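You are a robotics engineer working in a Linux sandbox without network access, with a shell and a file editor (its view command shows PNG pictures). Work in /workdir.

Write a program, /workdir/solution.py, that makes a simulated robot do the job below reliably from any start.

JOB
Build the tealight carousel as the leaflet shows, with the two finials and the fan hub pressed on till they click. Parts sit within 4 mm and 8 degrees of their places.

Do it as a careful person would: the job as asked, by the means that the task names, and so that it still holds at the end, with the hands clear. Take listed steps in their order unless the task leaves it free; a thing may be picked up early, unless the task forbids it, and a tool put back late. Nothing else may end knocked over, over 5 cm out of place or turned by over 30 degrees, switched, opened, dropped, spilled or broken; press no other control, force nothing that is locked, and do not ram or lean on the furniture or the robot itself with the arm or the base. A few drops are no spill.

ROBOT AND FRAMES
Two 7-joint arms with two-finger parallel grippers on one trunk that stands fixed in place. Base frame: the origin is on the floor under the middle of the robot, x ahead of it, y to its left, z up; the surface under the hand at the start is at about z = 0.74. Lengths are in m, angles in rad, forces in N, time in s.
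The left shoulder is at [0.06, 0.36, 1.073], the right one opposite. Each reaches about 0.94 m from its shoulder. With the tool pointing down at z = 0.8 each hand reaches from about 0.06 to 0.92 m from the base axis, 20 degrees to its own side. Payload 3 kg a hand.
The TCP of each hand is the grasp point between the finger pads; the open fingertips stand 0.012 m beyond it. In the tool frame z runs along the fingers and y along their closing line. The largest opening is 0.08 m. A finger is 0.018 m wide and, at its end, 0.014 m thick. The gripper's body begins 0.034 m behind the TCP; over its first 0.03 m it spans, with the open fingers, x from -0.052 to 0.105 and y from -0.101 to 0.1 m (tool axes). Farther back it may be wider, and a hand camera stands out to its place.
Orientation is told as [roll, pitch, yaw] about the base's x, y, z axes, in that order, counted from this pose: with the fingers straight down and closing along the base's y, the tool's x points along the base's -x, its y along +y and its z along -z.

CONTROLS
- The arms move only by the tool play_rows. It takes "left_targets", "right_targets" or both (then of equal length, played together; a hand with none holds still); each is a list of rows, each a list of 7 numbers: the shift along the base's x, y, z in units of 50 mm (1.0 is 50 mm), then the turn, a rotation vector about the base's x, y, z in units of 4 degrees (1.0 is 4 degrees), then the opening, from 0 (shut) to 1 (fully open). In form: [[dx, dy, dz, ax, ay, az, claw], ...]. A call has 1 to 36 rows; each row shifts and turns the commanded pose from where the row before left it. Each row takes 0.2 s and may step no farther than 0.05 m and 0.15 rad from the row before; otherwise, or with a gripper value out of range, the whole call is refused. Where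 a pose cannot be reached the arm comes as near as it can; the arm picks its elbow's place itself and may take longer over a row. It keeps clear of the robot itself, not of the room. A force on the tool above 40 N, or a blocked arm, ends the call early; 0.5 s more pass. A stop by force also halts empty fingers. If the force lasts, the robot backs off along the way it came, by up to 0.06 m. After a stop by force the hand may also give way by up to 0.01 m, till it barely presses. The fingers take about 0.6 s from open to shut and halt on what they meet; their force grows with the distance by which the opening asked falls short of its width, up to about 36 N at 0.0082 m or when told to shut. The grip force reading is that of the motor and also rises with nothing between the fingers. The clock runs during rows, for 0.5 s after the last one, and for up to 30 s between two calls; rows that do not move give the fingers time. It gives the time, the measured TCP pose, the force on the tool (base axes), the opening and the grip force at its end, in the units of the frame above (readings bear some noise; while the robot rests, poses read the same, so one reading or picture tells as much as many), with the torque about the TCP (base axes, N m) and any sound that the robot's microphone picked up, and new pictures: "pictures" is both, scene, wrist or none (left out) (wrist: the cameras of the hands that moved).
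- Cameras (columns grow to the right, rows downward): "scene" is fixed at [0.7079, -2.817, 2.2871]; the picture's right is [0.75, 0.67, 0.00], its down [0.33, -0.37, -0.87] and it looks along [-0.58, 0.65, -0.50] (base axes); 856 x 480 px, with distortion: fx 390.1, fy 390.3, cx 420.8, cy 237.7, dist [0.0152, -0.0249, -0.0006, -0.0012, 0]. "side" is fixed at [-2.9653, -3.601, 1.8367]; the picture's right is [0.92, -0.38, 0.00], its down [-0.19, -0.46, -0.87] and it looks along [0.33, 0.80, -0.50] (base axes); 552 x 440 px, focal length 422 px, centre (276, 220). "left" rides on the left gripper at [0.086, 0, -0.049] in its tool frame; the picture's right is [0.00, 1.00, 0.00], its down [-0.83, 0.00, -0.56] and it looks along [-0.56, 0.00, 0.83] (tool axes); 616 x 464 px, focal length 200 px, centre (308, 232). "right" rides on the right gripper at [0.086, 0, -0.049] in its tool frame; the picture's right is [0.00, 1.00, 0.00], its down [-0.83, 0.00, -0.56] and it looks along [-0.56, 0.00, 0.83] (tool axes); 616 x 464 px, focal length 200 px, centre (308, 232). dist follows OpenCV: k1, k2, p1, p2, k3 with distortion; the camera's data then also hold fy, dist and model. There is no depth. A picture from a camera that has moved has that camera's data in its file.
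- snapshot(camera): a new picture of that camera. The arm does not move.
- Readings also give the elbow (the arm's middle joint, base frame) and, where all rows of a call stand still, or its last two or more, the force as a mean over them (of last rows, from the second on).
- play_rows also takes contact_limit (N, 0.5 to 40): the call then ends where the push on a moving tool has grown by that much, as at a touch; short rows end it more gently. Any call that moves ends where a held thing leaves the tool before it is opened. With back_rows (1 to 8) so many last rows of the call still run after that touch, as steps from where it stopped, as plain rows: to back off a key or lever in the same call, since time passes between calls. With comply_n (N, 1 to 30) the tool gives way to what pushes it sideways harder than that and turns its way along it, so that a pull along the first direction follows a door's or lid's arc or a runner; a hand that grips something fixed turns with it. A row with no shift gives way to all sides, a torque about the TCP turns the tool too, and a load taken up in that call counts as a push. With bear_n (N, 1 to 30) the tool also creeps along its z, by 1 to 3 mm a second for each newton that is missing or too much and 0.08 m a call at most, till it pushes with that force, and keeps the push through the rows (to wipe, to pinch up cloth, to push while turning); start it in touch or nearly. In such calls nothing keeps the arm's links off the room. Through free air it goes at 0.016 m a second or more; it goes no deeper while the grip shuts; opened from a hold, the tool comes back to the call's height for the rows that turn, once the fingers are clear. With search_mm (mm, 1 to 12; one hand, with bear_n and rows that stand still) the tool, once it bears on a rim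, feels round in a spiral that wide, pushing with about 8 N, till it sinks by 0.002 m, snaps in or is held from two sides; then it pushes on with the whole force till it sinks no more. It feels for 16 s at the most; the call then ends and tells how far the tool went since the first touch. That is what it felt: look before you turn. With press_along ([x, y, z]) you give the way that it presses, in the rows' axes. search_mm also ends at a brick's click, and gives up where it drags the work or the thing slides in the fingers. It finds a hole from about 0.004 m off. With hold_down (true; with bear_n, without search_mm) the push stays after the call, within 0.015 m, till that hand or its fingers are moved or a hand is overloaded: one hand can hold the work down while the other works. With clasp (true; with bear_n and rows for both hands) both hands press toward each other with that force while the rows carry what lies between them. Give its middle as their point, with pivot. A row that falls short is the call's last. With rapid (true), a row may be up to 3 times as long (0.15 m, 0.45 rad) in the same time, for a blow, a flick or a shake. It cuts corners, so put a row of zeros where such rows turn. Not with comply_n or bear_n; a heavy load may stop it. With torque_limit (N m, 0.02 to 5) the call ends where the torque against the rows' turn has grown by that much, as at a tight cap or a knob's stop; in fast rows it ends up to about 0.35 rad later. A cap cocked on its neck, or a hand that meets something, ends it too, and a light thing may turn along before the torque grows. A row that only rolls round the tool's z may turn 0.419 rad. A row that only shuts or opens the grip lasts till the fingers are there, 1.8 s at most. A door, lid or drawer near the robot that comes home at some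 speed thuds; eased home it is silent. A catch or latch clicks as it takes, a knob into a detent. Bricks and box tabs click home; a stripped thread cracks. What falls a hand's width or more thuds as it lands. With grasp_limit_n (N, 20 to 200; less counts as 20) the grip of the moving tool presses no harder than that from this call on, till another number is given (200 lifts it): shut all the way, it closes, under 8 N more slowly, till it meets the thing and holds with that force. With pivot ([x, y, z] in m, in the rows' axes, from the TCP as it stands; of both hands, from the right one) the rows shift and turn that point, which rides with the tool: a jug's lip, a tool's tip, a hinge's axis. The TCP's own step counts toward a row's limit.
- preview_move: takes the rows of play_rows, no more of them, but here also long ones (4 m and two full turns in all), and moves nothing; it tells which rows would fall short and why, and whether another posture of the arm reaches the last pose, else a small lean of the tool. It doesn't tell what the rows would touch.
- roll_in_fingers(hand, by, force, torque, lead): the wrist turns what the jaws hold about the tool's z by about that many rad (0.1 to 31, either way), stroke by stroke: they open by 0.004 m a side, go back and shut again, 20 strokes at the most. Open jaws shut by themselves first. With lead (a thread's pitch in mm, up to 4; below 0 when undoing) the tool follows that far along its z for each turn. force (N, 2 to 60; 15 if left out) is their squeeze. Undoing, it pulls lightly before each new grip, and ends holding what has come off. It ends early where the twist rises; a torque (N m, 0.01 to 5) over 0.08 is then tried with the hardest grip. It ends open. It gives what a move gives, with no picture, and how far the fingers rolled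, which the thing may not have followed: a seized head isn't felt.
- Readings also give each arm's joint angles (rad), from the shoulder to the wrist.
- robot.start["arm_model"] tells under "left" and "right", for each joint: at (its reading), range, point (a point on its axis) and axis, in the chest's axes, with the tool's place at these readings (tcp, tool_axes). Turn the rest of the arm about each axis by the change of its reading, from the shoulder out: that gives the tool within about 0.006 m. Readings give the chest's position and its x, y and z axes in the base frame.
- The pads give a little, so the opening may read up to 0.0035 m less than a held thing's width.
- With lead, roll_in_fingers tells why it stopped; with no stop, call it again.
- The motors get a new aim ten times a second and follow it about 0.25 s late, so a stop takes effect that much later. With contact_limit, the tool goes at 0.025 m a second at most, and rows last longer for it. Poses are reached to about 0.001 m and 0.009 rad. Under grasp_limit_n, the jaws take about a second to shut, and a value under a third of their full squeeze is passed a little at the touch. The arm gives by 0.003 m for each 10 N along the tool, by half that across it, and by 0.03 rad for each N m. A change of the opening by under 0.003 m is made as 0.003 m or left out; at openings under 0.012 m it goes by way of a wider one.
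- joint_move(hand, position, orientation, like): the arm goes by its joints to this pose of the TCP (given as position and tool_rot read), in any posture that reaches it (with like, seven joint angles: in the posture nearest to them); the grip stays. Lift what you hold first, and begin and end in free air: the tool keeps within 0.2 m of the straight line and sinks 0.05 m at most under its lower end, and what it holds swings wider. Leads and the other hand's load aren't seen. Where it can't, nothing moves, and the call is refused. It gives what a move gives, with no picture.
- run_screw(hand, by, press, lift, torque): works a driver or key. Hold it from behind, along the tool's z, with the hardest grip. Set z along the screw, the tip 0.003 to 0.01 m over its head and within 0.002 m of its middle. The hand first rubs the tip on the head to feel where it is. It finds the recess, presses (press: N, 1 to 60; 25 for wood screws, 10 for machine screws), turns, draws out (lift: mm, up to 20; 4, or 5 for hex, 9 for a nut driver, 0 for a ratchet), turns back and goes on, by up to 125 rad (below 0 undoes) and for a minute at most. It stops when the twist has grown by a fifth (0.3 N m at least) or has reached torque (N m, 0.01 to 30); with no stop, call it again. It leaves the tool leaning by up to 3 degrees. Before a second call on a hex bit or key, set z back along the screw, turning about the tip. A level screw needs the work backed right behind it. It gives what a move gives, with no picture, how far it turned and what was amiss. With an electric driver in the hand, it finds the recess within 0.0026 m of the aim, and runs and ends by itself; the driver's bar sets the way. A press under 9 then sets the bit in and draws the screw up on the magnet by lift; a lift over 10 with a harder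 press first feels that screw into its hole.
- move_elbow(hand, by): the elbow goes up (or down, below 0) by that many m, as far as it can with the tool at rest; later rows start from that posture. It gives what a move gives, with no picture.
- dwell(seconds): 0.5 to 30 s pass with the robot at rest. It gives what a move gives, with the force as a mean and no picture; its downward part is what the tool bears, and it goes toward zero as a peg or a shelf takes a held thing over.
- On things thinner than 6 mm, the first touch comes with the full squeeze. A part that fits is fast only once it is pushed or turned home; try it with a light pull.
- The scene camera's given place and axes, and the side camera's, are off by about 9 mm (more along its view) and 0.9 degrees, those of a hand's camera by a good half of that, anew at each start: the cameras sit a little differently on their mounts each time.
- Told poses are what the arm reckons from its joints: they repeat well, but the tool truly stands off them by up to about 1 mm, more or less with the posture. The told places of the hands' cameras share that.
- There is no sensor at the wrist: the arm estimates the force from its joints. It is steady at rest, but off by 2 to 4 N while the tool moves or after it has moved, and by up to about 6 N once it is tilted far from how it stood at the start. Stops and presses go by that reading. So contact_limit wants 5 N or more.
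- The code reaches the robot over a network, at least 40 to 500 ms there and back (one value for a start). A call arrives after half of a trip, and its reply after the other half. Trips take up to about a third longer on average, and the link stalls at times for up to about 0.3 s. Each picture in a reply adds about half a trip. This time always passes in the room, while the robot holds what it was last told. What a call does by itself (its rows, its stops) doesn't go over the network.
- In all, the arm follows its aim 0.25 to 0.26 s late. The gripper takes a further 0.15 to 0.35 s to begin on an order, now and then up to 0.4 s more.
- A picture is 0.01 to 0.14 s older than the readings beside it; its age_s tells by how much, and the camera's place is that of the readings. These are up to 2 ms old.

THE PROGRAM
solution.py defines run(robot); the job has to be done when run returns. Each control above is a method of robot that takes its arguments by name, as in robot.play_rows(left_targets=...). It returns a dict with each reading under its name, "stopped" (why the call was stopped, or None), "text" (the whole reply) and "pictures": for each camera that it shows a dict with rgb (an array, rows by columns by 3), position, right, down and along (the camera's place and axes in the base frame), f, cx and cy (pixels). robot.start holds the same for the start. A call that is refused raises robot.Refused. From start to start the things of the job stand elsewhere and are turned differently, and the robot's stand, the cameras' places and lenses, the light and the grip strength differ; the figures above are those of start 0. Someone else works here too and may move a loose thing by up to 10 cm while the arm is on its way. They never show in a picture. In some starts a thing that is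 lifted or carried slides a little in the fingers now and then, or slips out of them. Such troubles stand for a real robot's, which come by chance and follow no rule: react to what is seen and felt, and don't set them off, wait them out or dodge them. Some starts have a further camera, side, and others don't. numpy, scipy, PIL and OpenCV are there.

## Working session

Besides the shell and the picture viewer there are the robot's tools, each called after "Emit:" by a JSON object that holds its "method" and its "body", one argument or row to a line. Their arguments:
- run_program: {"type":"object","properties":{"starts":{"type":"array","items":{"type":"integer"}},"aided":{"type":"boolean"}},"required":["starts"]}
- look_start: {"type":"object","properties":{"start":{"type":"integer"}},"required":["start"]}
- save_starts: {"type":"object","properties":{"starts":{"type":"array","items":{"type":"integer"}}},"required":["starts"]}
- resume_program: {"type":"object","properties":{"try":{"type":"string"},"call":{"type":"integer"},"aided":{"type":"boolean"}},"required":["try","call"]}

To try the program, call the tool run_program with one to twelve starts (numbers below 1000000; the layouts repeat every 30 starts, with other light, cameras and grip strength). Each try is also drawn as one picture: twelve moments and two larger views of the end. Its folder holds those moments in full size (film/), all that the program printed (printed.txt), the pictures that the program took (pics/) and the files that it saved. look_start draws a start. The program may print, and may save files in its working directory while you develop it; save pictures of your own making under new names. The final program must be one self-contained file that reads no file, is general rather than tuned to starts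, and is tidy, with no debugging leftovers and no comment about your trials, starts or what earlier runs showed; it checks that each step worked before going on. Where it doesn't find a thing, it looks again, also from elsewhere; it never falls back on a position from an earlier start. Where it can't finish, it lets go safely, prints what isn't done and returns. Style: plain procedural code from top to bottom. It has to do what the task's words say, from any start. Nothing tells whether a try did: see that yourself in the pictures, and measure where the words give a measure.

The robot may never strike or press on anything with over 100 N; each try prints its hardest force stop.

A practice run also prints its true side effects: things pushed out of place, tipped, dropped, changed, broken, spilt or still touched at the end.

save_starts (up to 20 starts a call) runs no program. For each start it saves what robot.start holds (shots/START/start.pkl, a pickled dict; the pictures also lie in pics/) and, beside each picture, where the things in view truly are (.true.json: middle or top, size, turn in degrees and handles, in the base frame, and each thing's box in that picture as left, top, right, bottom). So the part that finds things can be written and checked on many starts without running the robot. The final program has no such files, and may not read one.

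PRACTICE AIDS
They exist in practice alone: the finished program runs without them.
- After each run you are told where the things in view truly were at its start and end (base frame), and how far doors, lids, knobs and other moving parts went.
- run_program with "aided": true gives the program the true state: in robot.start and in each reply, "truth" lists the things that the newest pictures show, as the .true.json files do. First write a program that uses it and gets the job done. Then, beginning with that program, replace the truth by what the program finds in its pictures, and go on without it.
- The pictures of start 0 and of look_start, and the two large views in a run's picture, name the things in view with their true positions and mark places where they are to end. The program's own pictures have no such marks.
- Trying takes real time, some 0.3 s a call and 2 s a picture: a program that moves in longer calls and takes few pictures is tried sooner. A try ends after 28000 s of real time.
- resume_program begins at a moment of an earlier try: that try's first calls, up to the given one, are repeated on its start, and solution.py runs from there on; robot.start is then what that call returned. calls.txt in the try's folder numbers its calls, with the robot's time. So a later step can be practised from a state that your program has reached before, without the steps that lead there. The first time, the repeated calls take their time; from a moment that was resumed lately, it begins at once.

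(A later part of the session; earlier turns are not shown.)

```bash
cd /workdir && cat src/d_motion.py src/e_room.py src/e_things.py
```

```text
# ---------------------------------------------------------------- moving

SHOULDERS = {"left": np.array([0.06, 0.36, 1.073]), "right": np.array([0.06, -0.36, 1.073])}
WRIST_MIDDLE = {"left": -45.0, "right": 45.0}
ROW_UNITS = np.array([0.05] * 3 + [4.0] * 3)
ARMS = {hand: dict(mount=np.zeros(6), white=np.full(3, 0.6), opening=0.08, held=None) for hand in HANDS}
STATE = dict(robot=None, reply=None, hand=None, aim=None, table=0.74, things=[])


def tool_now(hand):
    return tool_of(STATE["reply"], hand)


def aim_of(hand):
    """The commanded pose; that of a hand that has been idle is where it stands."""
    return STATE["aim"] if STATE["hand"] == hand else tool_now(hand)


def coordinates(hand, tool):
    """x, y, z, yaw, pitch and roll of a tool pose, the yaw counted as the wrist's last joint would turn."""
    roll, pitch, yaw = Rotation.from_matrix((tool @ FINGERS_DOWN)[:3, :3]).as_euler("xyz", degrees=True)
    middle = heading(tool[:3, 3] - SHOULDERS[hand]) + WRIST_MIDDLE[hand]
    return np.r_[tool[:3, 3], middle + wrapped(yaw - middle), pitch, roll]


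def between(hand, start, end, stride, turn=8.0):
    """Tool poses from start to end, at most so far apart and turned so far against each other."""
    start, end = coordinates(hand, start), coordinates(hand, end)
    count = np.ceil(max(norm((end - start)[:3]) / stride, np.abs(end - start)[3:].sum() / turn, 1))
    return [frame(each[:3], *each[3:]) @ FINGERS_DOWN for each in np.linspace(start, end, int(count) + 1)[1:]]


def rows_along(hand, poses):
    claw = float(np.clip(ARMS[hand]["opening"] / 0.08, 0, 1))
    return [(step_between(start, end) / ROW_UNITS).tolist() + [claw]
            for start, end in zip([aim_of(hand)] + poses, poses)]


def play(hand, poses, pictures="none", **options):
    """Moves the tool through the poses, one a row unless they lie too far apart. Gives the last reply."""
    while True:
        poses = [each for start, end in zip([aim_of(hand)] + poses, poses)
                 for each in between(hand, start, end, 0.048, 8.4)]
        part, poses = poses[:36], poses[36:]
        reply = STATE["robot"].play_rows(**{hand + "_targets": rows_along(hand, part)}, **options,
                                         pictures="none" if poses else pictures)
        aim, tool = part[-1], tool_of(reply, hand)
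        if reply["stopped"]:
            line = np.vstack([np.linspace(start[:3, 3], end[:3, 3], 20)
                              for start, end in zip([aim_of(hand)] + part, part)])
            nearest = np.argmin(norm(line - tool[:3, 3], axis=1))
            aim = shifted(part[nearest // 20], line[nearest] - part[nearest // 20][:3, 3])
        error = step_between(aim, tool)
        aim = nudged(aim, error * (1 if norm(error[:3]) > 1.3 * MM or norm(error[3:]) > 0.7 else 0.3))
        STATE.update(reply=reply, hand=hand, aim=aim)
        if not poses or reply["stopped"] or norm(step_between(part[-1], tool)[:3]) > 0.01:
            return reply


def move(hand, *goals, stride=0.04, still=0, **options):
    """Moves the tool in straight lines through the goals."""
    poses = [aim_of(hand)]
    for goal in goals:
        poses += between(hand, poses[-1], goal, stride)
    return play(hand, poses[1:] + poses[-1:] * still, **options)


def grip(hand, opening):
    """Sets the fingers' opening and gives the one they reach."""
    ARMS[hand]["opening"] = opening
    return play(hand, [aim_of(hand)] * 2)[hand + "_width"]


def view_here(hand):
    """Lets the hand come to rest and takes a view."""
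    reply = play(hand, [aim_of(hand)] * 2, pictures="wrist")
    return make_view(reply, reply["pictures"][hand], hand, ARMS[hand]["mount"], ARMS[hand]["white"])


# ---------------------------------------------------------------- keeping clear

FAR = 0.03
UPPER_ARM, FOREARM = 0.327, 0.393
FOLDED, STRETCHED, BENT_BACK, MOST_LEAN = 0.19, 0.71, -10, 76
PARKED = {hand: frame([0.33, side * 0.55, 1.05]) @ FINGERS_DOWN for hand, side in zip(HANDS, (1, -1))}
PALM = [block((-23, 23), (-102, 102), (-33, -50)), block((-33, 33), (-102, 102), (-50, -100)),
        block((-53, 0), (-17, 17), (-39, -76)), block((68, 106), (-15, 15), (-33, -70)),
        np.vstack([block((70, 90), (-7, 7), [-60]), block((20, 45), (-7, 7), [-115])]),
        turned((46, -100), (60, -170), (60, -280))]


def solid(pieces):
    """Convex pieces as their face planes and as points along their edges, for measuring gaps."""
    hulls = [ConvexHull(corners) for corners in pieces]
    points = np.vstack(pieces + [
        np.linspace(hull.points[hull.simplices], hull.points[np.roll(hull.simplices, 1, axis=1)], 40).reshape(-1, 3)
        for hull in hulls])
    points = points[np.unique(np.round(points / 0.004), axis=0, return_index=True)[1]]
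    return dict(points=points, planes=[np.unique(hull.equations.round(6), axis=0) for hull in hulls],
                low=points.min(axis=0) - FAR, high=points.max(axis=0) + FAR, radius=norm(points, axis=1).max())


@lru_cache(maxsize=None)
def solid_of(kind, pegs=True):
    return solid(PALM if kind == "palm" else [corners for colour, corners in PARTS[kind]["pieces"] if colour or pegs])


@lru_cache(maxsize=None)
def fingers(opening):
    return solid(finger_pieces(opening))


def distance_to(shape, points):
    points = points[((points > shape["low"]) & (points < shape["high"])).all(axis=1)]
    if not len(points):
        return FAR
    return min((points @ planes[:, :3].T + planes[:, 3]).max(axis=1).min() for planes in shape["planes"])


def gap(shape, pose, things):
    """The least distance, up to FAR, from a solid at a pose to the table and the things."""
    least = min(FAR, apply(pose, shape["points"])[:, 2].min() - STATE["table"])
    for thing in things:
        other = solid_of(thing["kind"])
        relative = inv(thing["pose"]) @ pose
        if norm(relative[:3, 3]) < shape["radius"] + other["radius"] + FAR:
            least = min(least, distance_to(other, apply(relative, shape["points"])),
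                        distance_to(shape, apply(inv(relative), other["points"])))
    return least


def others(*things):
    return [each for each in STATE["things"] if not any(each is thing for thing in things)]


def hand_gap(hand, tool):
    """The least distance from the hand and what it holds to anything else."""
    held = ARMS[hand]["held"]
    shapes = [(solid_of("palm"), tool), (fingers(held["width"] if held else round(ARMS[hand]["opening"], 3)), tool)]
    if held:
        shapes.append((solid_of(held["kind"]), tool @ held["hold"]))
    return min(gap(shape, pose, others(held)) for shape, pose in shapes)


def stretch(hand, tool):
    """The distance from the shoulder to the wrist, and how far the hand bends in from the line of the forearm."""
    axis = tool[..., :3, 2]
    arm = tool[..., :3, 3] - 0.207 * axis - SHOULDERS[hand]
    along, across = (arm * axis).sum(axis=-1), norm(np.cross(arm, axis), axis=-1) - 0.088
    length = np.hypot(along, across)
    forearm = np.arccos(np.clip((length ** 2 + FOREARM ** 2 - UPPER_ARM ** 2) / (2 * length * FOREARM), -1, 1))
    return length, np.degrees(np.arctan2(across, along) - forearm) - 12


def lean_of(tool):
    return 180 - tilt(tool)


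def twist(hand, tool):
    """How far the wrist's last joint is from the middle of its range."""
    return abs(wrapped(heading(-tool[..., 0]) - heading(tool[..., :3, 3] - SHOULDERS[hand]) - WRIST_MIDDLE[hand]))


def within_reach(hand, tool):
    """The pose shifted level, if need be, till the arm is neither stretched nor folded and its wrist not bent back."""
    outward = toward(heading(tool[:3, 3] - 0.207 * tool[:3, 2] - SHOULDERS[hand]))
    for _ in range(8):
        length, bend = stretch(hand, tool)
        tool = shifted(tool, outward * (np.clip(length, FOLDED, STRETCHED) - length + 0.004 * max(BENT_BACK - bend, 0)))
    return tool


def way(hand, start, goal, height):
    """Tool poses that lead up to a height, across and down to the goal."""
    up, over = (raised(pose, max(height - pose[2, 3], 0)) for pose in (start, goal))
    poses = between(hand, start, up, 0.02) + [up] + between(hand, up, over, 0.035) + [over]
    return [within_reach(hand, pose) for pose in poses + between(hand, over, goal, 0.02)[:-1]] + [goal]


def feasible(hand, poses):
    """Asks the robot whether the arm can follow these poses."""
    some = [poses[k] for k in np.unique(np.linspace(0, len(poses) - 1, 30).round().astype(int))]
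    try:
        reply = STATE["robot"].preview_move(**{hand + "_targets": rows_along(hand, some)})
    except STATE["robot"].Refused:
        return False
    return not any("fall short" in key for key in reply)


def lowest_way(hand, goal):
    """The lowest way to the goal that keeps clear of everything."""
    start = aim_of(hand)
    for height in np.arange(max(start[2, 3], goal[2, 3]), 1.17, 0.015):
        across = between(hand, *(raised(pose, height - pose[2, 3]) for pose in (start, goal)), 0.02)
        if all(hand_gap(hand, within_reach(hand, pose)) > 0.014 for pose in across):
            return way(hand, start, goal, height)
    return way(hand, start, goal, 1.17)


def raise_elbow(hand):
    """Brings the elbow back over the arm if it has swung aside."""
    aside = toward(heading(tool_now(hand)[:3, 3] - SHOULDERS[hand]) + 90)
    if abs((STATE["reply"][hand + "_elbow"] - SHOULDERS[hand]) @ aside) > 0.1:
        STATE["reply"] = STATE["robot"].move_elbow(hand=hand, by=0.2)
        STATE.update(hand=hand, aim=tool_now(hand))


def unfold(hand):
    """Takes an arm that has turned over in itself high above the table and into its usual posture. Tells if it did."""
    joints, tool = STATE["reply"][hand + "_joint angles"], aim_of(hand)
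    if max(abs(joints[2]), abs(joints[4])) < 1.2:
        return False
    bearing = heading(tool[:3, 3] - SHOULDERS[hand])
    home = SHOULDERS[hand] + 0.42 * toward(bearing) + 0.03 * UP
    for ahead in (0.0, 0.05, 0.1, 0.15):
        poses = between(hand, tool, shifted(tool, ahead * toward(bearing) + (home[2] - tool[2, 3]) * UP), 0.02)
        if feasible(hand, poses):
            play(hand, poses)
            break
    say("unfold", hand, "at call", len(LOG) + OFFSET[0], np.round(joints, 2))  #DEV
    try:
        STATE["reply"] = STATE["robot"].joint_move(
            hand=hand, position=home.tolist(), orientation=[0, 0, np.radians(bearing)],
            like=[-np.radians(bearing), -0.2, 0, 2.3, 0, 1.0, 0])
    except STATE["robot"].Refused:
        return False
    STATE.update(hand=hand, aim=tool_now(hand))
    return True


def go(hand, goal):
    """Takes the hand to the goal by the lowest clear way. Tells if it got there."""
    if lean_of(goal) > MOST_LEAN:
        return False
    for attempt in range(2):
        poses = lowest_way(hand, goal)
        if feasible(hand, poses):
            stopped = play(hand, poses)["stopped"]
            if stopped or norm(step_between(tool_now(hand), goal)[:3]) < 0.005:
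                return not stopped
        if attempt or not unfold(hand):
            return False


def park(hand):
    if apart(tool_now(hand), PARKED[hand]) > 0.05:
        if not go(hand, PARKED[hand]):
            play(hand, lowest_way(hand, PARKED[hand]))
        raise_elbow(hand)


def make_room(hand):
    park(HANDS[1 - HANDS.index(hand)])


def travel(hand, goal):
    """Takes the hand to the goal, with the other one out of its way. Tells if it got there."""
    make_room(hand)
    return go(hand, goal)


def look_from(hand, tool):
    """A view from this tool pose, or from as near above it as is safe; no view where the arm can't get there."""
    make_room(hand)
    for lift in np.arange(0, 0.2, 0.01):
        goal = within_reach(hand, raised(tool, lift))
        if hand_gap(hand, goal) > 0.018:
            return [view_here(hand)] if twist(hand, goal) < 160 and go(hand, goal) else []
    return []


def camera_at(place, yaw, lean=0.0, roll=0.0):
    """The tool pose that has the hand's camera at this place."""
    return frame(place, yaw, -lean, roll) @ FINGERS_DOWN @ frame(-CAMERA_PLACE)


# ---------------------------------------------------------------- keeping track

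# The leaflet's steps after the base: each part, what it goes on, and where.
STEPS = {
    "tealight": ("base", TEALIGHT_SPOTS), "turntable": ("base", [frame()]), "tree": ("turntable", TREE_SPOTS),
    "pillar": ("base", PILLAR_SPOTS), "beam": ("base", [frame(95 * MM * UP)]),
    "finial": ("beam", [raised(spot, 12 * MM) for spot in PILLAR_SPOTS]), "hub": ("turntable", [frame(124 * MM * UP)]),
    "vane": ("hub", VANE_SPOTS),
}
# How far a part may lean in its hole or on its pin.
SWAYS = {"vane": 6, "pillar": 2.5, "turntable": 2.5, "hub": 2.5}


def known(kind):
    return [thing for thing in STATE["things"] if thing["kind"] == kind]


def loose(kind):
    return [thing for thing in known(kind) if not thing["host"]]


def alike(kind, pose):
    """All poses in which a part looks as it does in this one."""
    if not PARTS[kind]["period"] and tilt(pose) > 7:
        return [frame(pose[:3, 3], heading(pose[:3, 2]), tilt(pose)) @ frame(yaw=yaw) for yaw in np.arange(0, 360, 7.5)]
    return [pose @ frame(yaw=yaw) for yaw in range(0, 360, PARTS[kind]["period"] or 15)]


def free_places(kind):
    """Where a part of this kind is still wanted."""
    host_kind, spots = STEPS[kind]
    return [dict(cost=0, pose=pose, host=host) for host in known(host_kind) for spot in spots
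            if (host["host"] or host_kind == "base")
            and not any(thing["host"] and apart(thing["pose"], host["pose"] @ spot) < 0.01 for thing in known(kind))
            for pose in alike(kind, host["pose"] @ spot)]


def place_of(kind, pose, above):
    """The free place in which a part with this pose sits, or up to so much above it; None if there is none."""
    for place in free_places(kind):
        step = step_between(place["pose"], pose)
        spin = step[5] if PARTS[kind]["period"] >= 180 else 0
        if norm(step[:2]) < 0.005 and -0.003 < step[2] < above and tilt(pose) < 8 and abs(spin) < 8:
            return place
    return None


def plausible(kind, pose):
    """Whether a part in this pose rests on something and passes through nothing but its own holes."""
    middle, tumbled = middle_of(dict(kind=kind, pose=pose)), tilt(pose) > 7
    if any(norm(middle_of(other) - middle) < 0.012 for other in known(kind)):
        return False
    if place_of(kind, pose, 0.025):
        return True
    if kind == "tealight" and not resting(apply(pose, solid_of(kind)["points"])[:, 2].min()):
        return False
    room = gap(solid_of(kind, tumbled), pose, others(*known("leaflet")))
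    sunk = 0.008 if kind == "tealight" else 0.005
    return -sunk < room and (room < 0.005 or not tumbled and (room < 0.012 or not known("rack")))


def unsink(thing):
    """Corrects the pose of a part that stands on a tray but was measured as a little sunk into it."""
    for tray in known("tray") + known("rack"):
        pose = thing["pose"]
        sunk = -gap(solid_of(thing["kind"], False), pose, [tray])
        if 0 < sunk < 0.005 and tilt(pose) < 7 and pose[2, 3] > tray["pose"][2, 3] - 0.005:
            thing["pose"] = raised(pose, sunk)


def carry_along(thing, pose):
    """Notes a thing's new pose, and so that of all that sits on it."""
    for other in STATE["things"]:
        if other["host"] is thing:
            carry_along(other, pose @ inv(thing["pose"]) @ other["pose"])
    thing["pose"] = pose


def unhidden(views, thing, *spared):
    """The views with all that may stand in front of the thing masked out, but for the spared things."""
    level, result = middle_of(thing)[2] + 0.002, []
    for view in views:
        held = ARMS[view["hand"]]["held"]
        if held:
            held["pose"] = view["tool"] @ held["hold"]
        result.append(masked(view, [corners for other in others(thing, *spared) if other["kind"] != "leaflet"
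                                    for corners in corners_of(other) if corners[:, 2].max() > level]))
    return result


def without(views, kinds):
    """The views with all known things of these kinds masked out."""
    hidden = [corners for thing in STATE["things"] if thing["kind"] in kinds for corners in corners_of(thing)]
    return [masked(view, hidden) for view in views]


def as_seen(thing):
    """The thing's part without the holes that are filled."""
    part = PARTS[thing["kind"]]
    filled = [other["pose"][:2, 3] for other in STATE["things"] if other["host"] is thing
              or thing["kind"] == "beam" and other["host"]]
    holes = [hole for hole in part["holes"]
             if all(norm(apply(thing["pose"], hole.mean(axis=0))[:2] - each) > 0.009 for each in filled)]
    return dict(part, holes=holes, period=part["period"] if len(holes) == len(part["holes"]) else 30)


def may_be_at(views, part, pose, least):
    """Whether the views show a part at this pose, or too little of the place to tell."""
    edges = [find_edges(view, part, pose, 2) for view in views]
    note("   shown", sum(len(rows) for rows in edges), round(support(views, pose, edges), 2))  #DEV
    return sum(len(rows) for rows in edges) < 25 or support(views, pose, edges) > least


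def remeasure(thing, views):
    """The thing's pose as the views show it near where it was."""
    kind, pose, part = thing["kind"], thing["pose"], as_seen(thing)
    tumbled = tilt(pose) > 7 and not thing["host"]
    sway = 6 if tumbled or kind == "beam" and not thing["host"] else SWAYS.get(kind, 0)
    spin = 6 if tumbled or part["holes"] or part["period"] >= 180 else 0
    start = pose if sway > 3 else frame(pose[:3, 3], heading(pose[:3, 0]))
    if kind == "turntable" and not tumbled:
        start = lean_onto_spindle(views, pose)
    starts = along_axis(PARTS[kind], start) if kind in KIT and not thing["host"] else [start]
    pose, good = best_fit(views, bare(part) if tumbled else part, starts, [4, 4, 3 if tumbled else 1, sway, sway, spin])
    note("locate", thing["kind"], len(views), round(good, 2), (step_between(thing["pose"], pose) / [MM, MM, MM, 1, 1, 1]).round(1), pose[:3, 3], "tilt %.1f" % tilt(pose))  #DEV
    record("locate", thing, views, pose, good)  #DEV
    return pose


def locate(thing, views):
    """Measures a thing anew from close by. Tells if it is there, in the last view too."""
    part, views = as_seen(thing), unhidden(views, thing)
    pose = remeasure(thing, views)
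    there = may_be_at(views, part, pose, 0.33) and may_be_at(views[-1:], part, pose, 0.2)
    if there:
        carry_along(thing, pose)
    return there


def in_place(thing, views):
    """Whether the views agree with where a thing is thought to be."""
    part, views = as_seen(thing), unhidden(views, thing)
    if may_be_at(views, part, thing["pose"], 0.5):
        return True
    pose = remeasure(thing, views)
    moved = norm(middle_of(dict(thing, pose=pose)) - middle_of(thing))
    sway, least = (0.012, 0.6) if thing["kind"] == "vane" else (0.006, 0.4)
    return moved < sway and tilt(inv(pose) @ thing["pose"]) < 12 and may_be_at(views, part, pose, least)
```

```bash
cd /workdir && cat src/f_survey.py src/g_grasp.py
```

```text
# ---------------------------------------------------------------- finding the kit

# How many there are of each part and how high its middle stands over the table in the tray (mm).
KIT = {"hub": (1, 33), "finial": (2, 25), "tree": (3, 38), "turntable": (1, 27), "pillar": (2, 75), "beam": (1, 30),
       "vane": (6, 36), "tealight": (4, 25)}
PALE_WOOD = {"turntable", "pillar", "vane"}
# The support above which a sighting leaves no doubt.
SURE = 0.68
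# Views for calibrating: yaw from the arm's bearing, lean, roll, and the camera's distance and height from the base.
BASE_VIEWS = [(0, 0, 0, 0.10, 0.27), (-80, 0, 0, 0.06, 0.20), (0, 0, 20, 0.06, 0.20), (80, 0, 0, 0.06, 0.20),
              (0, 25, 0, 0.14, 0.16), (0, -20, 0, 0.0, 0.22)]
# Views of each side of the table: the camera's place from the base's middle, yaw and lean.
SIDE_VIEWS = {
    "left": [((-0.30, 0.20, 0.15), 0, -20), ((-0.08, 0.04, 0.18), 70, 0), ((-0.03, 0.22, 0.20), 0, 0),
             ((0.06, 0.40, 0.20), -90, 0), ((0.23, 0.22, 0.21), -165, 0)],
    "right": [((-0.18, -0.25, 0.22), 0, 0), ((-0.05, -0.52, 0.22), 60, 0), ((0.0, -0.28, 0.24), -45, 0)],
}


def white_of(pixels):
    """The colour of the lighter half of the grey among these pixels."""
    grey = pixels[np.ptp(np.log(pixels + 0.02), axis=1) < 0.25]
    return np.median(grey[grey.sum(axis=1) >= np.median(grey.sum(axis=1))], axis=0)


def balance(hand, views, points):
    """Sets the hand's white from the grey that its views show at these points."""
    pixels = [project(view, points) for view in views]
    ARMS[hand]["white"] = white_of(np.vstack(
        [sample(view["rgb"], each)[sample(view["free"], each) > 0.99] for view, each in zip(views, pixels)]))
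    for view in views:
        view.update(white=np.float32(ARMS[hand]["white"]), maps={})


def find_base():
    """Finds the base and the leaflet roughly, at first from where the hands stand."""
    table = lattice([0.58, 0, STATE["table"]], [0.26, 0.4, 0], 0.01)
    for attempt in range(3):
        views = []
        for hand, side in zip(HANDS, (1, -1)):
            if attempt:
                move(hand, frame([0.25 + 0.15 * attempt, side * 0.2, 1.1], -side * 15) @ FINGERS_DOWN)
            views.append(view_here(hand))
            balance(hand, views[-1:], table)
        base, score = find_flat(views, "base", table + 0.02 * UP, [-90])
        behind = lattice(base[:3, 3] + [0.18, 0, -0.02], [0.09, 0.16, 0], 0.01)
        leaflet, shown = find_flat(views, "leaflet", behind, range(-9, 10, 3))
        if score > 0.35 and shown > 0.15:
            STATE["things"] += [dict(kind="base", pose=base, host=None), dict(kind="leaflet", pose=leaflet, host=None)]
            return True
    return False


def calibrate(hand):
    """Finds the hand camera's white and its true place on the hand by looking at the base. Gives the views."""
    base = known("base")[0]
    views = []
    for extra in (0.0, 0.03):
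        bearing = heading(base["pose"][:3, 3] - SHOULDERS[hand])
        for turn, lean, roll, back, height in BASE_VIEWS:
            place = base["pose"][:3, 3] - (back + extra) * toward(bearing + turn) + (height + extra) * UP
            place[2] = max(place[2], STATE["table"] + 0.235) if turn or roll else place[2]
            views += look_from(hand, camera_at(place, bearing + turn, lean, roll))
        if len(views) < 4:
            continue
        balance(hand, views, apply(base["pose"], ring(120, -20)))
        start = find_flat(views[:1], "base", lattice(base["pose"][:3, 3], [0.12, 0.12, 0], 0.008), [-90])[0]
        ARMS[hand]["mount"], pose, good = solve_mount(views, start)
        if good > 0.7:
            base["pose"], STATE["table"] = pose, pose[2, 3] - 0.02
            return [aim_view(view, ARMS[hand]["mount"]) for view in views]
    return []


def missing(kind):
    return len(known(kind)) < KIT[kind][0]


def likely_places(views, part, places, turns):
    """Those of the places that show most of the part's colour, and how well it shows there in each of the turns."""
    colour, inside = probes(part)
    if "spot" in part and len(turns) > 1:
        shown = np.max([colour_score([view], colour, places[:, None] + part["spot"]) for view in views], axis=0)
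    else:
        shown = colour_score(views, colour, places[:, None])
    places = places[np.argsort(-shown)[:np.clip(np.sum(shown > 0.2), 1, 12000 if len(turns) < 5 else 3000)]]
    scores = np.vstack([pose_scores(views, part, some[:, None], turns)
                        for some in np.array_split(places, len(places) * len(turns) // 8000 + 1)])
    if "spot" in part:
        heights = (part["pieces"][0][1] - inside.mean(axis=0)) @ turns[:, 2].T
        scores *= resting(places[:, 2:] + heights.min(axis=0))
    return places, scores


def sightings(views, kind, part, places, tumbled):
    """Yields poses at which the views may show a part that is missing, each with its support, the likeliest first."""
    fakes = {"leaflet", kind} | (PALE_WOOD if kind in PALE_WOOD else set())
    backdrop = fakes | {"base"} if kind == "beam" else fakes
    turns, inside = attitudes(part, tumbled), probes(part)[1]
    middle = frame(inside.mean(axis=0))
    sway = 15 if tumbled and "lies" not in part else 3 if tumbled or part["period"] >= 180 else 0
    play = [4, 4, 4, sway, sway, 12 if sway else 0]
    ends = [middle @ frame(roll=roll) @ inv(middle) for roll in ((0, 180) if tumbled and "spot" not in part else [0])]
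    places, scores = likely_places(without(views, backdrop), part, places, turns)
    fits = 0
    while missing(kind) and scores.max() > 0.3 and fits < 14:
        place, turn = np.unravel_index(np.argmax(scores), scores.shape)
        scores[norm(places - places[place], axis=1) < 0.01] = 0
        pose, score = climb(without(views, backdrop), part, places[place], turns[turn], play)
        promising = score > (0.45 if kind == "tealight" and tilt(pose) < 30 else 0.35)
        fits += 1 if promising else 0.2
        if promising:
            pose, good = max((best_fit(without(views, fakes), bare(part) if tumbled else part,
                                       along_axis(part, pose @ end), play) for end in ends), key=itemgetter(1))
            note("  cand", kind, tumbled, ((pose @ middle)[:3, 3] - known("base")[0]["pose"][:3, 3]) / MM, round(tilt(pose)), "score %.2f good %.2f low %.1f" % (score, good, (apply(pose, solid_of(kind)["points"])[:, 2].min() - STATE["table"]) / MM), plausible(kind, pose))  #DEV
            yield pose, good
            scores[cdist(places, apply(pose, inside)).min(axis=1) < (0.014 if good > SURE else 0)] = 0


def admit(kind, pose):
    """Notes a part that has been sighted, if one is missing and it can lie there."""
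    if missing(kind) and plausible(kind, pose):
        place = place_of(kind, pose, 0.008 if kind in PINS else 0.003)
        STATE["things"].append(dict(kind=kind, pose=pose, host=place and place["host"]))


def seek(views, kind, centre, reach):
    """Looks in the views for those of a kind that are missing, upright at first, and notes the ones that it finds.

    It takes a doubtful sighting only if no better one turns up.
    """
    doubtful = []
    passes = [(PARTS[kind], False), (PARTS[kind], True)] + [(UNDERSIDE, True)] * (kind == "tealight")
    for part, tumbled in passes:
        places = lattice([*centre[:2], STATE["table"] + (25 if tumbled else KIT[kind][1]) * MM], [*reach, 0.02], 0.004)
        if any(thing["host"] for thing in known("turntable")):
            aloft = lattice(raised(known("base")[0]["pose"], 0.1)[:3, 3], [0.11, 0.11, 0.07], 0.005)
            seen_twice = sum(sample(view["free"], project(view, aloft)) for view in views) > 1.5
            places = np.vstack([places, aloft[seen_twice & (np.abs(aloft - centre)[:, :2] < reach).all(axis=1)]])
        for pose, good in sightings(views, kind, part, places, tumbled) if views and missing(kind) else ():
            if good > part.get("sure", SURE):
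                admit(kind, pose)
            elif good > 0.5:
                doubtful.append((pose, good - 0.05 * tumbled))
    for pose, _ in sorted(doubtful, key=itemgetter(1), reverse=True):
        admit(kind, pose)


def find_leaflet(views):
    behind = lattice(known("base")[0]["pose"][:3, 3] + [0.18, 0, -0.02], [0.09, 0.16, 0], 0.01)
    rough = find_flat(views, "leaflet", behind, range(-9, 10, 3))[0]
    known("leaflet")[0]["pose"] = fit(views, PARTS["leaflet"], rough, [8, 8, 0, 0, 0, 3])[0]


def find_support(thing, views, least):
    """Finds the base or a tray within a hand's width of where it is thought to be."""
    part, pose = as_seen(thing), thing["pose"]
    views = without(unhidden(views, thing), ["leaflet"])
    yaws = heading(pose[:, 0]) + np.arange(-15, 16, 3)
    rough = find_flat(views, thing["kind"], lattice(pose[:3, 3], [0.12, 0.12, 0], 0.01), yaws)[0]
    if thing["kind"] == "base":
        rough[:3, :3] = pose[:3, :3]
        rough = fit(views, dict(part, holes=[]), rough, [8, 8, 0, 0, 0, 0], (14, 7, 3))[0]
        rough = spin_onto_holes(views, part, rough) if len(part["holes"]) > 2 else rough
        pose, good = fit(views, part, rough, [2, 2, 0, 0, 0, 2])
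    else:
        pose, good = max((fit(views, part, shifted(rough, by), [8, 8, 0, 0, 0, 3], (14, 7, 3, 2))
                          for by in lattice([0, 0, 0], [0.02, 0.02, 0], 0.02)), key=itemgetter(1))
    note("support", thing["kind"], round(good, 2), step_between(thing["pose"], pose) / [MM, MM, MM, 1, 1, 1])  #DEV
    if good > least:
        carry_along(thing, pose)


def survey(hand, views):
    """Finds the tray on the hand's side and the parts on and round it."""
    middle, side = known("base")[0]["pose"][:3, 3], 1 if hand == "left" else -1
    for place, yaw, lean in SIDE_VIEWS[hand]:
        views = views + look_from(hand, camera_at(middle + place, yaw, lean))
    for kind in KIT:
        if (kind in ("beam", "vane", "tealight")) == (hand == "left"):
            seek(views, kind, middle + [0, side * 0.3, 0], [0.3, 0.28])
    tray = dict(kind="rack" if hand == "left" else "tray", pose=frame(middle + [-0.03, side * 0.28, -0.002]), host=None)
    find_support(tray, views, 0.25)
    STATE["things"].append(tray)
    note("survey", hand, len(views), {kind: len(known(kind)) for kind in KIT})  #DEV
    record("survey", tray, views, tray["pose"], 0)  #DEV


def look_round(centre):
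    """Views of a place from several sides, by the nearer hand unless the other one holds a part."""
    hand = min(HANDS, key=lambda each: (not ARMS[each]["held"], norm(centre - SHOULDERS[each])))
    if not ARMS[hand]["held"]:
        ARMS[hand]["opening"] = 0.08
    bearing = heading(centre - SHOULDERS[hand]) + WRIST_MIDDLE[hand]
    place = np.r_[centre[:2], STATE["table"] + 0.225]
    views = [view for yaw in bearing + np.array([-135, -45, 45, 135])
             for view in look_from(hand, camera_at(place - 0.11 * toward(yaw), yaw))]
    for thing in known("base") + known("tray") + known("rack"):
        if views and norm((thing["pose"][:3, 3] - centre)[:2]) < 0.15 and not in_place(thing, views):
            find_support(thing, views, 0.5)
    return views


def search(centre, kinds):
    """Looks round a place, and then ever farther from it, till no part of these kinds is missing."""
    sweep = lattice(known("base")[0]["pose"][:3, 3] + [-0.03, 0, 0], [0.11, 0.44, 0], 0.22)
    for place in [centre, *sweep[np.argsort(norm(sweep - centre, axis=1))]]:
        views = look_round(place)
        for kind in KIT:
            seek(views, kind, place, [0.18, 0.18])
        note("searched", place, len(views), {kind: len(known(kind)) for kind in KIT})  #DEV
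        record("search", known("base")[0], views, known("base")[0]["pose"], 0)  #DEV
        if not any(map(missing, kinds)):
            break


def take_stock():
    """Finds the base, calibrates both cameras on it and finds the parts. Tells if the work can begin."""
    if not find_base():
        return False
    seen = []
    for hand in ("right", "left"):
        views = calibrate(hand)
        if not views:
            return False
        seen += views
        find_leaflet(seen)
        survey(hand, views)
    if any(map(missing, KIT)):
        search(known("base")[0]["pose"][:3, 3], KIT)
    return True


# ---------------------------------------------------------------- choosing a grasp

# Where the pads may take each part (the best point first), its width there and how far it goes into its place (mm).
GRIPS = {
    "tealight": (block([0], [0], (12, 9, 6, 3)), 38, 7), "turntable": (block([0], [0], (113, 85, 60)), 5.4, 14),
    "tree": (block([0], [0], [12.5]), 23, 8), "pillar": (block([0], [0], (86, 50)), 17.5, 14),
    "beam": (block((0, 35, -35, 65, -65), [0], [7]), 24, 37), "finial": (block([0], [0], [5.5]), 15, 8),
    "hub": (block([0], [0], [18]), 58, 8), "vane": (block([14], [0], [5.5]), 10, 10),
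}
LEANS = [0] + [side * lean for lean in (8, 15, 22, 30, 38, 46, 55, 65) for side in (1, -1)]
# Where the hand can't take a part squarely, it may take it with so much roll.
ROLLS = [0, 11, -11, 24, -24]
# A vane that has fallen may be taken askew by its shank, or by its tab to roll it over.
VANE_SEATS = [frame(GRIPS["vane"][0][0], spin, roll=roll) for spin in (0, 180) for roll in range(-30, 31, 15)] + [
    frame(point, spin) for point in block([0], [0], (-6, -11)) for spin in (90, 270)]
# The tilts at which a part may be set down to be taken anew: it then stands, or falls upright or onto its rim or side.
RELEASES = {"tealight": (0, 15, 30, 45, 90, 105), "hub": (0, 30, 60, 86, 98), "finial": (0, 15), "tree": (0,),
            "vane": (25, -25, -42, 45, 80, 95, 108)}
# How far over the surface a part is let go of, where the hand reaches below it.
RELEASE_HEIGHTS = {"finial": [0.004], "vane": [0.004, 0.018]}
UNREACHABLE = {hand: [] for hand in HANDS}


def opening_for(kind):
    return round((GRIPS[kind][1] + 12) * MM, 3)


def entry_of(kind):
    return GRIPS[kind][2] * MM


def grasps(kind, tumbled, roll):
    """Tool poses in a part's frame, each with its cost; more of them for a part that has fallen over."""
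    period, points = PARTS[kind]["period"] or 15, GRIPS[kind][0]
    seats = VANE_SEATS if tumbled and kind == "vane" else [
        frame(point, spin, roll=roll) for point in points for spin in range(0, period, 180 if period >= 180 else 15)]
    leans = range(-180, 180, 5) if tumbled else LEANS
    return [(abs(lean) / (100 if tumbled else 25) + (depth * MM + norm(seat[:3, 3] - points[0])) / 0.02
             + tilt(seat) / 30, seat @ frame(pitch=lean) @ FINGERS_DOWN @ frame([0, 0, -depth * MM]))
            for seat, lean, depth in product(seats, leans, (3.5, 6.5, 9.5))]


def as_held(kind, grasp):
    """The grasp once the fingers have shut, for a vane's shank comes square in them."""
    shank, closing = frame(GRIPS["vane"][0][0]), grasp[:3, 1]
    if kind != "vane" or abs(closing[1]) < 0.7:
        return grasp
    return shank @ frame(roll=-np.degrees(np.arctan(closing[2] / closing[1]))) @ inv(shank) @ grasp


def attitudes_at(thing, slant):
    """The thing's poses with its tilt changed to this one; a vane is rolled so far with its blade's edge down."""
    kind, pose = thing["kind"], thing["pose"]
    if kind == "vane" and slant != tilt(pose):
        return [frame(roll=-slant)]
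    return [nudged(each, np.r_[-each[:3, 3], (tilt(pose) - slant) * toward(heading(each[:3, 2]) - 90)])
            for each in alike(kind, pose)[::1 if PARTS[kind]["period"] else 24]]


def spare_places(thing, slants):
    """Clear spots on the base and the trays for a part at these tilts."""
    kind = thing["kind"]
    corners = np.vstack([each for _, each in PARTS[kind]["pieces"]])
    middle = (corners.min(axis=0) + corners.max(axis=0)) / 2
    room = solid([turned(*((norm(corners - middle, axis=1).max() / MM + 15, z) for z in (4, 60)))])
    spots = [known("base")[0]["pose"][:3, 3]] + [
        spot for tray in known("tray") + known("rack")
        for spot in apply(tray["pose"], block(range(-108, 109, 54), range(-88, 89, 88), [0]))]
    spots = [spot for spot in spots if gap(room, frame(spot), others(thing)) > 0.001]
    places = []
    for slant, yaw in product(slants, range(0, 360, 20)):
        for pose in frame(yaw=yaw) @ attitudes_at(thing, slant):
            foot = np.r_[apply(pose, middle)[:2], apply(pose, corners)[:, 2].min()]
            places += [dict(cost=abs(slant) / 45 + 2 * norm(spot - thing["pose"][:3, 3]), host=None,
                            pose=shifted(pose, spot - foot)) for spot in spots]
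    return places


def righting_places(thing):
    """Where a part that has fallen over can be left more upright. A tree rights itself in a pillar's hole."""
    kind, now, base = thing["kind"], tilt(thing["pose"]), known("base")[0]
    places = [dict(place, cost=place["cost"] + 30 * height, pose=raised(place["pose"], height))
              for place in spare_places(thing, [slant for slant in RELEASES.get(kind, ()) if abs(slant) < now - 10])
              for height in RELEASE_HEIGHTS.get(kind, [0])]
    if kind == "tree" and now > 30:
        for spot, yaw, slant in product(PILLAR_SPOTS, range(0, 360, 15), range(-18, 19, 9)):
            leaning = frame((abs(slant) / 8 - 5) * MM * UP, yaw, slant) @ frame(5 * MM * UP)
            places.append(dict(cost=abs(slant) / 30, pose=base["pose"] @ spot @ leaning, host=base))
    return places


def strains(hand, tools):
    """How awkward each of these tool poses is for the arm."""
    lean, turn, (length, bend) = lean_of(tools), twist(hand, tools), stretch(hand, tools)
    barred = (lean > MOST_LEAN - 10) | (turn > 157) | (bend < BENT_BACK) | (length > STRETCHED)
    barred |= np.minimum(length, stretch(hand, raised(tools, 0.035))[0]) < FOLDED
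    barred |= norm(tools[:, :2, 3] - SHOULDERS[hand][:2] * [1, -1], axis=1) < 0.36
    barred |= (tools[:, 2, :3] @ np.vstack(PALM[:-1]).T).min(axis=1) + tools[:, 2, 3] < STATE["table"] + 0.005
    for pose in UNREACHABLE[hand]:
        barred |= (norm(tools[:, :, 3] - pose[:, 3], axis=1) < 0.01) & (norm(tools - pose, axis=(1, 2)) < 0.3)
    cost = (turn / 180) ** 2 + (lean / 60) ** 2 + 8 * np.abs(length - np.clip(length, 0.25, 0.57))
    return np.where(barred, np.inf, cost + np.maximum(10 - bend, 0) / 20)


def crowding(tool, opening, things):
    """How tight the open hand's way straight down to a pose is."""
    total = 0
    for lift in (0, 0.008, 0.025, 0.05, 0.09):
        for shape, least in ((fingers(opening), 1.4 * MM), (solid_of("palm"), 5 * MM)):
            room = gap(shape, raised(tool, lift), things)
            if room < least:
                return np.inf
            total += 0.4 * least * (1 / room - 1 / FAR)
    return total


def easiest(tools, costs, bound, opening, things):
    """Which of the tool poses is the cheapest with its crowding added, if any is under the bound, and its cost."""
    best = None
    for index in np.argsort(costs):
        if costs[index] + 0.5 >= bound:
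            break
        cost = costs[index] + crowding(tools[index], opening, things)
        if cost < bound:
            best, bound = index, cost
    return best, bound


def choose(thing, sources, targets, roll):
    """The best way to get a thing from one of these poses to one of the targets: hand, pose, grasp and target."""
    if not (sources and targets):
        return None
    kind, opening, options = thing["kind"], opening_for(thing["kind"]), []
    sources, places = np.array(sources), np.array([target["pose"] for target in targets])
    for cost, grasp in grasps(kind, tilt(thing["pose"]) > 10, roll):
        for hand in HANDS:
            taking = strains(hand, sources @ grasp) + cost + 0.1 * (hand != STATE["hand"])
            if taking.min() < np.inf:
                giving = strains(hand, places @ as_held(kind, grasp)) + [target["cost"] for target in targets]
                options.append((taking.min() + giving.min(), hand, grasp, taking, giving))
    best, bound = None, np.inf
    for least, hand, grasp, taking, giving in sorted(options, key=itemgetter(0)):
        if least + 1.0 >= bound:
            break
        source, first = easiest(sources @ grasp, taking, bound - giving.min(), opening, STATE["things"])
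        if source is not None:
            target, second = easiest(places @ as_held(kind, grasp), giving, bound - first, opening, others(thing))
            if target is not None:
                best, bound = (hand, sources[source], grasp, targets[target]), first + second
    note("choose", kind, "roll", roll, round(bound, 2), *(best and (best[0], coordinates(best[0], best[1] @ best[2]).round(3), coordinates(best[0], best[3]["pose"] @ best[2]).round(3), "tilt", round(tilt(best[3]["pose"]))) or ()))  #DEV
    return best


def destinations(thing):
    """Yields where a part may go: to its place, else more upright, else as it lies to where either can be done."""
    homes = free_places(thing["kind"])
    yield homes
    upright = righting_places(thing)
    yield upright
    stages = [place["pose"] for place in spare_places(thing, [tilt(thing["pose"])])]
    for _ in range(4):
        choice = choose(thing, stages, homes + [dict(place, cost=place["cost"] + 1) for place in upright], 0)
        if choice is None:
            break
        yield [dict(cost=0, pose=pose, host=None) for pose in alike(thing["kind"], choice[1])]
        stages = [pose for pose in stages if apart(pose, choice[1]) > 0.1]


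def plan(thing, targets, roll):
    """A choice of hand, grasp and target that the robot says it can reach."""
    for _ in range(16):
        choice = choose(thing, alike(thing["kind"], thing["pose"]), targets, roll)
        if choice is None:
            break
        hand, source, grasp, target = choice
        make_room(hand)
        raise_elbow(hand)
        poses = [aim_of(hand)]
        for tool in (source @ grasp, target["pose"] @ as_held(thing["kind"], grasp)):
            poses += way(hand, poses[-1], tool, tool[2, 3] + 0.1)
            if not feasible(hand, poses):
                if not unfold(hand):
                    UNREACHABLE[hand].append(tool)
                break
        else:
            return choice
    return None
```

```bash
cd /workdir && cat x/common.py && cat t51.py && cat t47.py && cat t49.py && ls runs | tail -40 && du -sh runs && df -h . | tail -1
```

```text
import pickle, base64, copy, time, traceback
LOG, SHOTS, CHECKS, VIEWS = [], [], {}, []
NOTES = open("notes.txt", "w")
OFFSET = [0]
FAULT = globals().get("FAULT")
T0 = time.time()
def note(*a):
    print(*[np.round(x, 4).tolist() if isinstance(x, np.ndarray) else x for x in a], file=NOTES, flush=True)
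def say(*a):
    if a[0] != "enough": return note("SAY", *a)
    note("SAY", *a); print(*a)
class Spy:
    def __init__(self, robot):
        self.robot = robot; self.start = robot.start; self.Refused = robot.Refused
    def __getattr__(self, name):
        def call(**k):
            try:
                r = (name == "play_rows" and FAULT and FAULT(self.robot, k)) or getattr(self.robot, name)(**k)
            except self.Refused as e:
                note("  refused", name, e); raise
            if name in ("play_rows", "joint_move", "move_elbow"):
                h = "left" if "left_targets" in k or k.get("hand") == "left" else "right"
                extra = {a: b for a, b in r.items() if not a.startswith(("left_", "right_", "chest")) and "allow a turn" not in a and "head pan" not in a and "stops so far" not in a and a not in ("time", "stopped", "text", "pictures", "truth", "head pan tilt")}
                note("  #%d" % (len(LOG) + 1 + OFFSET[0]), name[0], h[0], len(k.get(h + "_targets", [])), {a: b for a, b in k.items() if "targets" not in a and a != "pictures"} or "",
                     "t=%.1f" % r["time"], r[h + "_position"], np.degrees(r[h + "_tool_rot"]).round(1), "F", np.array(r[h + "_ft_force"]).round(1), "w", r[h + "_width"], r[h + "_grip_force"], r["stopped"] or "", extra or "", r[h + "_elbow"] if name == "move_elbow" else "", "PIC%d" % len(VIEWS) if r.get("pictures") else "")
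            elif "fall short" in r.get("text", ""):
                note("  preview", r["text"][:300].replace("\n", " "))
            LOG.append({**r, "pictures": {c: {a: b for a, b in p.items() if a != "rgb"} for c, p in r.get("pictures", {}).items()}})
            return r
        return call
plain_view = make_view
def make_view(*a):
    view = plain_view(*a)
    view["index"] = len(VIEWS)
    VIEWS.append(len(LOG) - 1)
    return view
def record(tag, thing, views, pose, good):
    things = copy.deepcopy((STATE["things"], ARMS))
    SHOTS.append(dict(tag=tag, call=len(LOG) + OFFSET[0], thing=[k for k, t in enumerate(STATE["things"]) if t is thing], kind=thing["kind"], views=[v["index"] for v in views], pose=pose, good=good, state=things))
class Enough(Exception):
    pass
def checkpoint(tag):
    n = len(LOG) + OFFSET[0]
    if tag not in globals().get("ONLY", STEPS):
        raise Enough()
    note("CHECKPOINT", n, tag, "real %.0f" % (time.time() - T0))
    CHECKS[n] = pickle.dumps((ARMS, {k: v for k, v in STATE.items() if k not in ("robot", "views", "reply")}))
plain_stock = take_stock
def take_stock():
    r = STATE["robot"].start
    if not RESUMES or r["time"] < 1:
        return plain_stock()
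    key = np.r_[r["left_position"], r["right_position"], r["time"] / 1000]
    call, blob, _, refind = min(RESUMES, key=lambda each: norm(key - each[2]))
    arms, state = pickle.loads(base64.b64decode(blob))
    OFFSET[0] = call
    ARMS.update(arms); STATE.update(state)
    for kind in refind:
        thing = [t for t in known(kind) if not t["host"]][-1]
        STATE["things"] = others(thing)
        search(middle_of(thing), [kind])
    return True
plain_run = run
def run(robot):
    try:
        plain_run(Spy(robot))
    except Enough:
        say("enough")
    except Exception:
        note(traceback.format_exc()); print(traceback.format_exc()[-600:])
    finally:
        pickle.dump(LOG, open("log.pkl", "wb"))
        pickle.dump(dict(offset=OFFSET[0], shots=SHOTS, checks=CHECKS, things=STATE["things"], arms=ARMS), open("state.pkl", "wb"))
# where a rival start wins in inspect / locate: t51.py RUN...
from rv import *
import dev,multiprocessing as mp,re
dev.note=lambda *a:None; dev.record=lambda *a:None
def matched(views,part,pose,good): return good*sum(len(find_edges(v,part,pose,2)) for v in views)
OUT=[]
def spy(views,part,starts,play,pivot=None):
    pose,good=measure(views,part,starts[0],play,pivot)
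    rivals=[measure(views,part,s,play,pivot) for s in starts[1:] if good<0.62]
    r=max([(pose,good)]+[x for x in rivals if x[1]>good+.2],key=itemgetter(1))
    if r[0] is not pose: OUT.append('first %.2f (%d) rival %.2f (%d) step %s'%(good,matched(views,part,pose,good),r[1],matched(views,part,*r),(step_between(pose,r[0])/[MM,MM,MM,1,1,1]).round()))
    return r
dev.best_fit=spy; dev.holding=lambda h:True
def one(run):
    st,rs=load(run); out=[]; n=0
    for sh in st['shots']:
        if sh['tag'] not in('inspect','locate'): continue
        if sh['tag']=='locate' and sh['kind']!='tealight': continue
        views,t=setup(sh,rs); OUT.clear(); n+=1
        if sh['tag']=='inspect':
            if norm(step_between(views[0]['tool']@t['hold'],sh['pose'])[:3])<.002: continue
            dev.inspect(views[0]['hand'],views[0])
        elif t is not None and norm(step_between(t['pose'],sh['pose'])[:3])>.003: remeasure(t,unhidden(views,t))
        out+=['%s #%d %s %s %s'%(run,sh['call'],sh['tag'],sh['kind'],o) for o in OUT]
    return out
if __name__=='__main__':
    with mp.Pool(2) as p:
        for o in p.imap(one,sys.argv[1:]):
            for l in o: print(l,flush=True)
# offline plan for the most tilted loose part at checkpoints: t47.py RUN:call:kind ...
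from rv import *
import dev,multiprocessing as mp
dev.note=lambda *a:None
def solve(th):
    for roll in ROLLS:
        for k,tg in enumerate(destinations(th)):
            c=choose(th,alike(th['kind'],th['pose']),tg,roll)
            if c: return roll,k,c
def one(spec):
    run,call,kind=spec.split(':'); st=pickle.load(open(f'runs/{run}/state.pkl','rb'))
    call=min(st['checks'],key=lambda c:abs(c-int(call)))
    arms,state=pickle.loads(st['checks'][call]); ARMS.update(arms); STATE.update(state)
    th=max(loose(kind),key=lambda x:tilt(x['pose'])); t=time.time(); unsink(th)
    head='%s %d rel %s tilt %.0f'%(run,call,((middle_of(th)-known('base')[0]['pose'][:3,3])/MM).round(),tilt(th['pose']))
    r=solve(th)
    if not r: return head+' NONE %.0fs'%(time.time()-t)
    roll,k,c=r; tool=c[1]@c[2]
    return head+' roll %d stage %d %s w %.3f at %s tool %s low %.1f %.0fs'%(roll,k,c[0][0],width_in(kind,c[2]),(c[2][:3,3]/MM).round(),coordinates(c[0],tool)[3:].round(),(apply(tool,fingers(opening_for(kind,c[2]))['points'])[:,2].min()-STATE['table'])/MM,time.time()-t)
if __name__=='__main__':
    with mp.Pool(2) as p:
        for l in p.imap(one,sys.argv[1:]): print(l,flush=True)
from rv import *
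import dev
from t50 import why
dev.note=lambda *a:None
dev.choose=lambda *a:None
for spec in sys.argv[1:]:
    run,call=spec.split(':'); st=pickle.load(open(f'runs/{run}/state.pkl','rb'))
    arms,state=pickle.loads(st['checks'][int(call)]); ARMS.update(arms); STATE.update(state)
    th=max(loose('tree'),key=lambda x:tilt(x['pose'])); B=known('base')[0]['pose'][:3,3]; T=known('tray')[0]['pose']
    print(call,'start gap %.1f'%(gap(solid_of('tree'),raised(th['pose'],.003),others(th))/MM),'mid',(middle_of(th)-B)/MM)
    for step in ways_out(th):
        tools=approaches(th,step); best=None
        for t in tools:
            g=[min(gap(fingers(0),shifted(t,s*step),others(th)) for s in (0,.4,.8,1.15))/MM,min(gap(solid_of('palm'),shifted(t,s*step),others(th)) for s in (0,.4,.8,1.15))/MM]
            sc=min(g[0],g[1]-3.6)
            if best is None or sc>best[0]: best=(sc,g,t)
        t=best[2]; print('  ',(step/MM).round(),np.round(best[1],1),((coordinates('right',t)-np.r_[B,0,0,0])/[MM,MM,MM,1,1,1]).round(),why('right',t,0,STATE['things']),'|',why('right',shifted(t,1.15*step),0,others(th)))
055_start196
056_start197
056_start198
056_start199
056_start200
056_start201
056_start202
056_start203
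056_start204
056_start205
056_start206
056_start207
056_start208
057_start180
057_start181
057_start182
057_start183
057_start184
057_start185
057_start186
057_start187
057_start188
057_start189
057_start190
057_start191
058_start182
059_start191
060_start191
061_start209
061_start210
061_start211
061_start212
061_start213
061_start214
061_start215
061_start216
061_start217
061_start218
061_start219
061_start220
11G	runs
/dev/vda        252G   13G   69G  15% /
```

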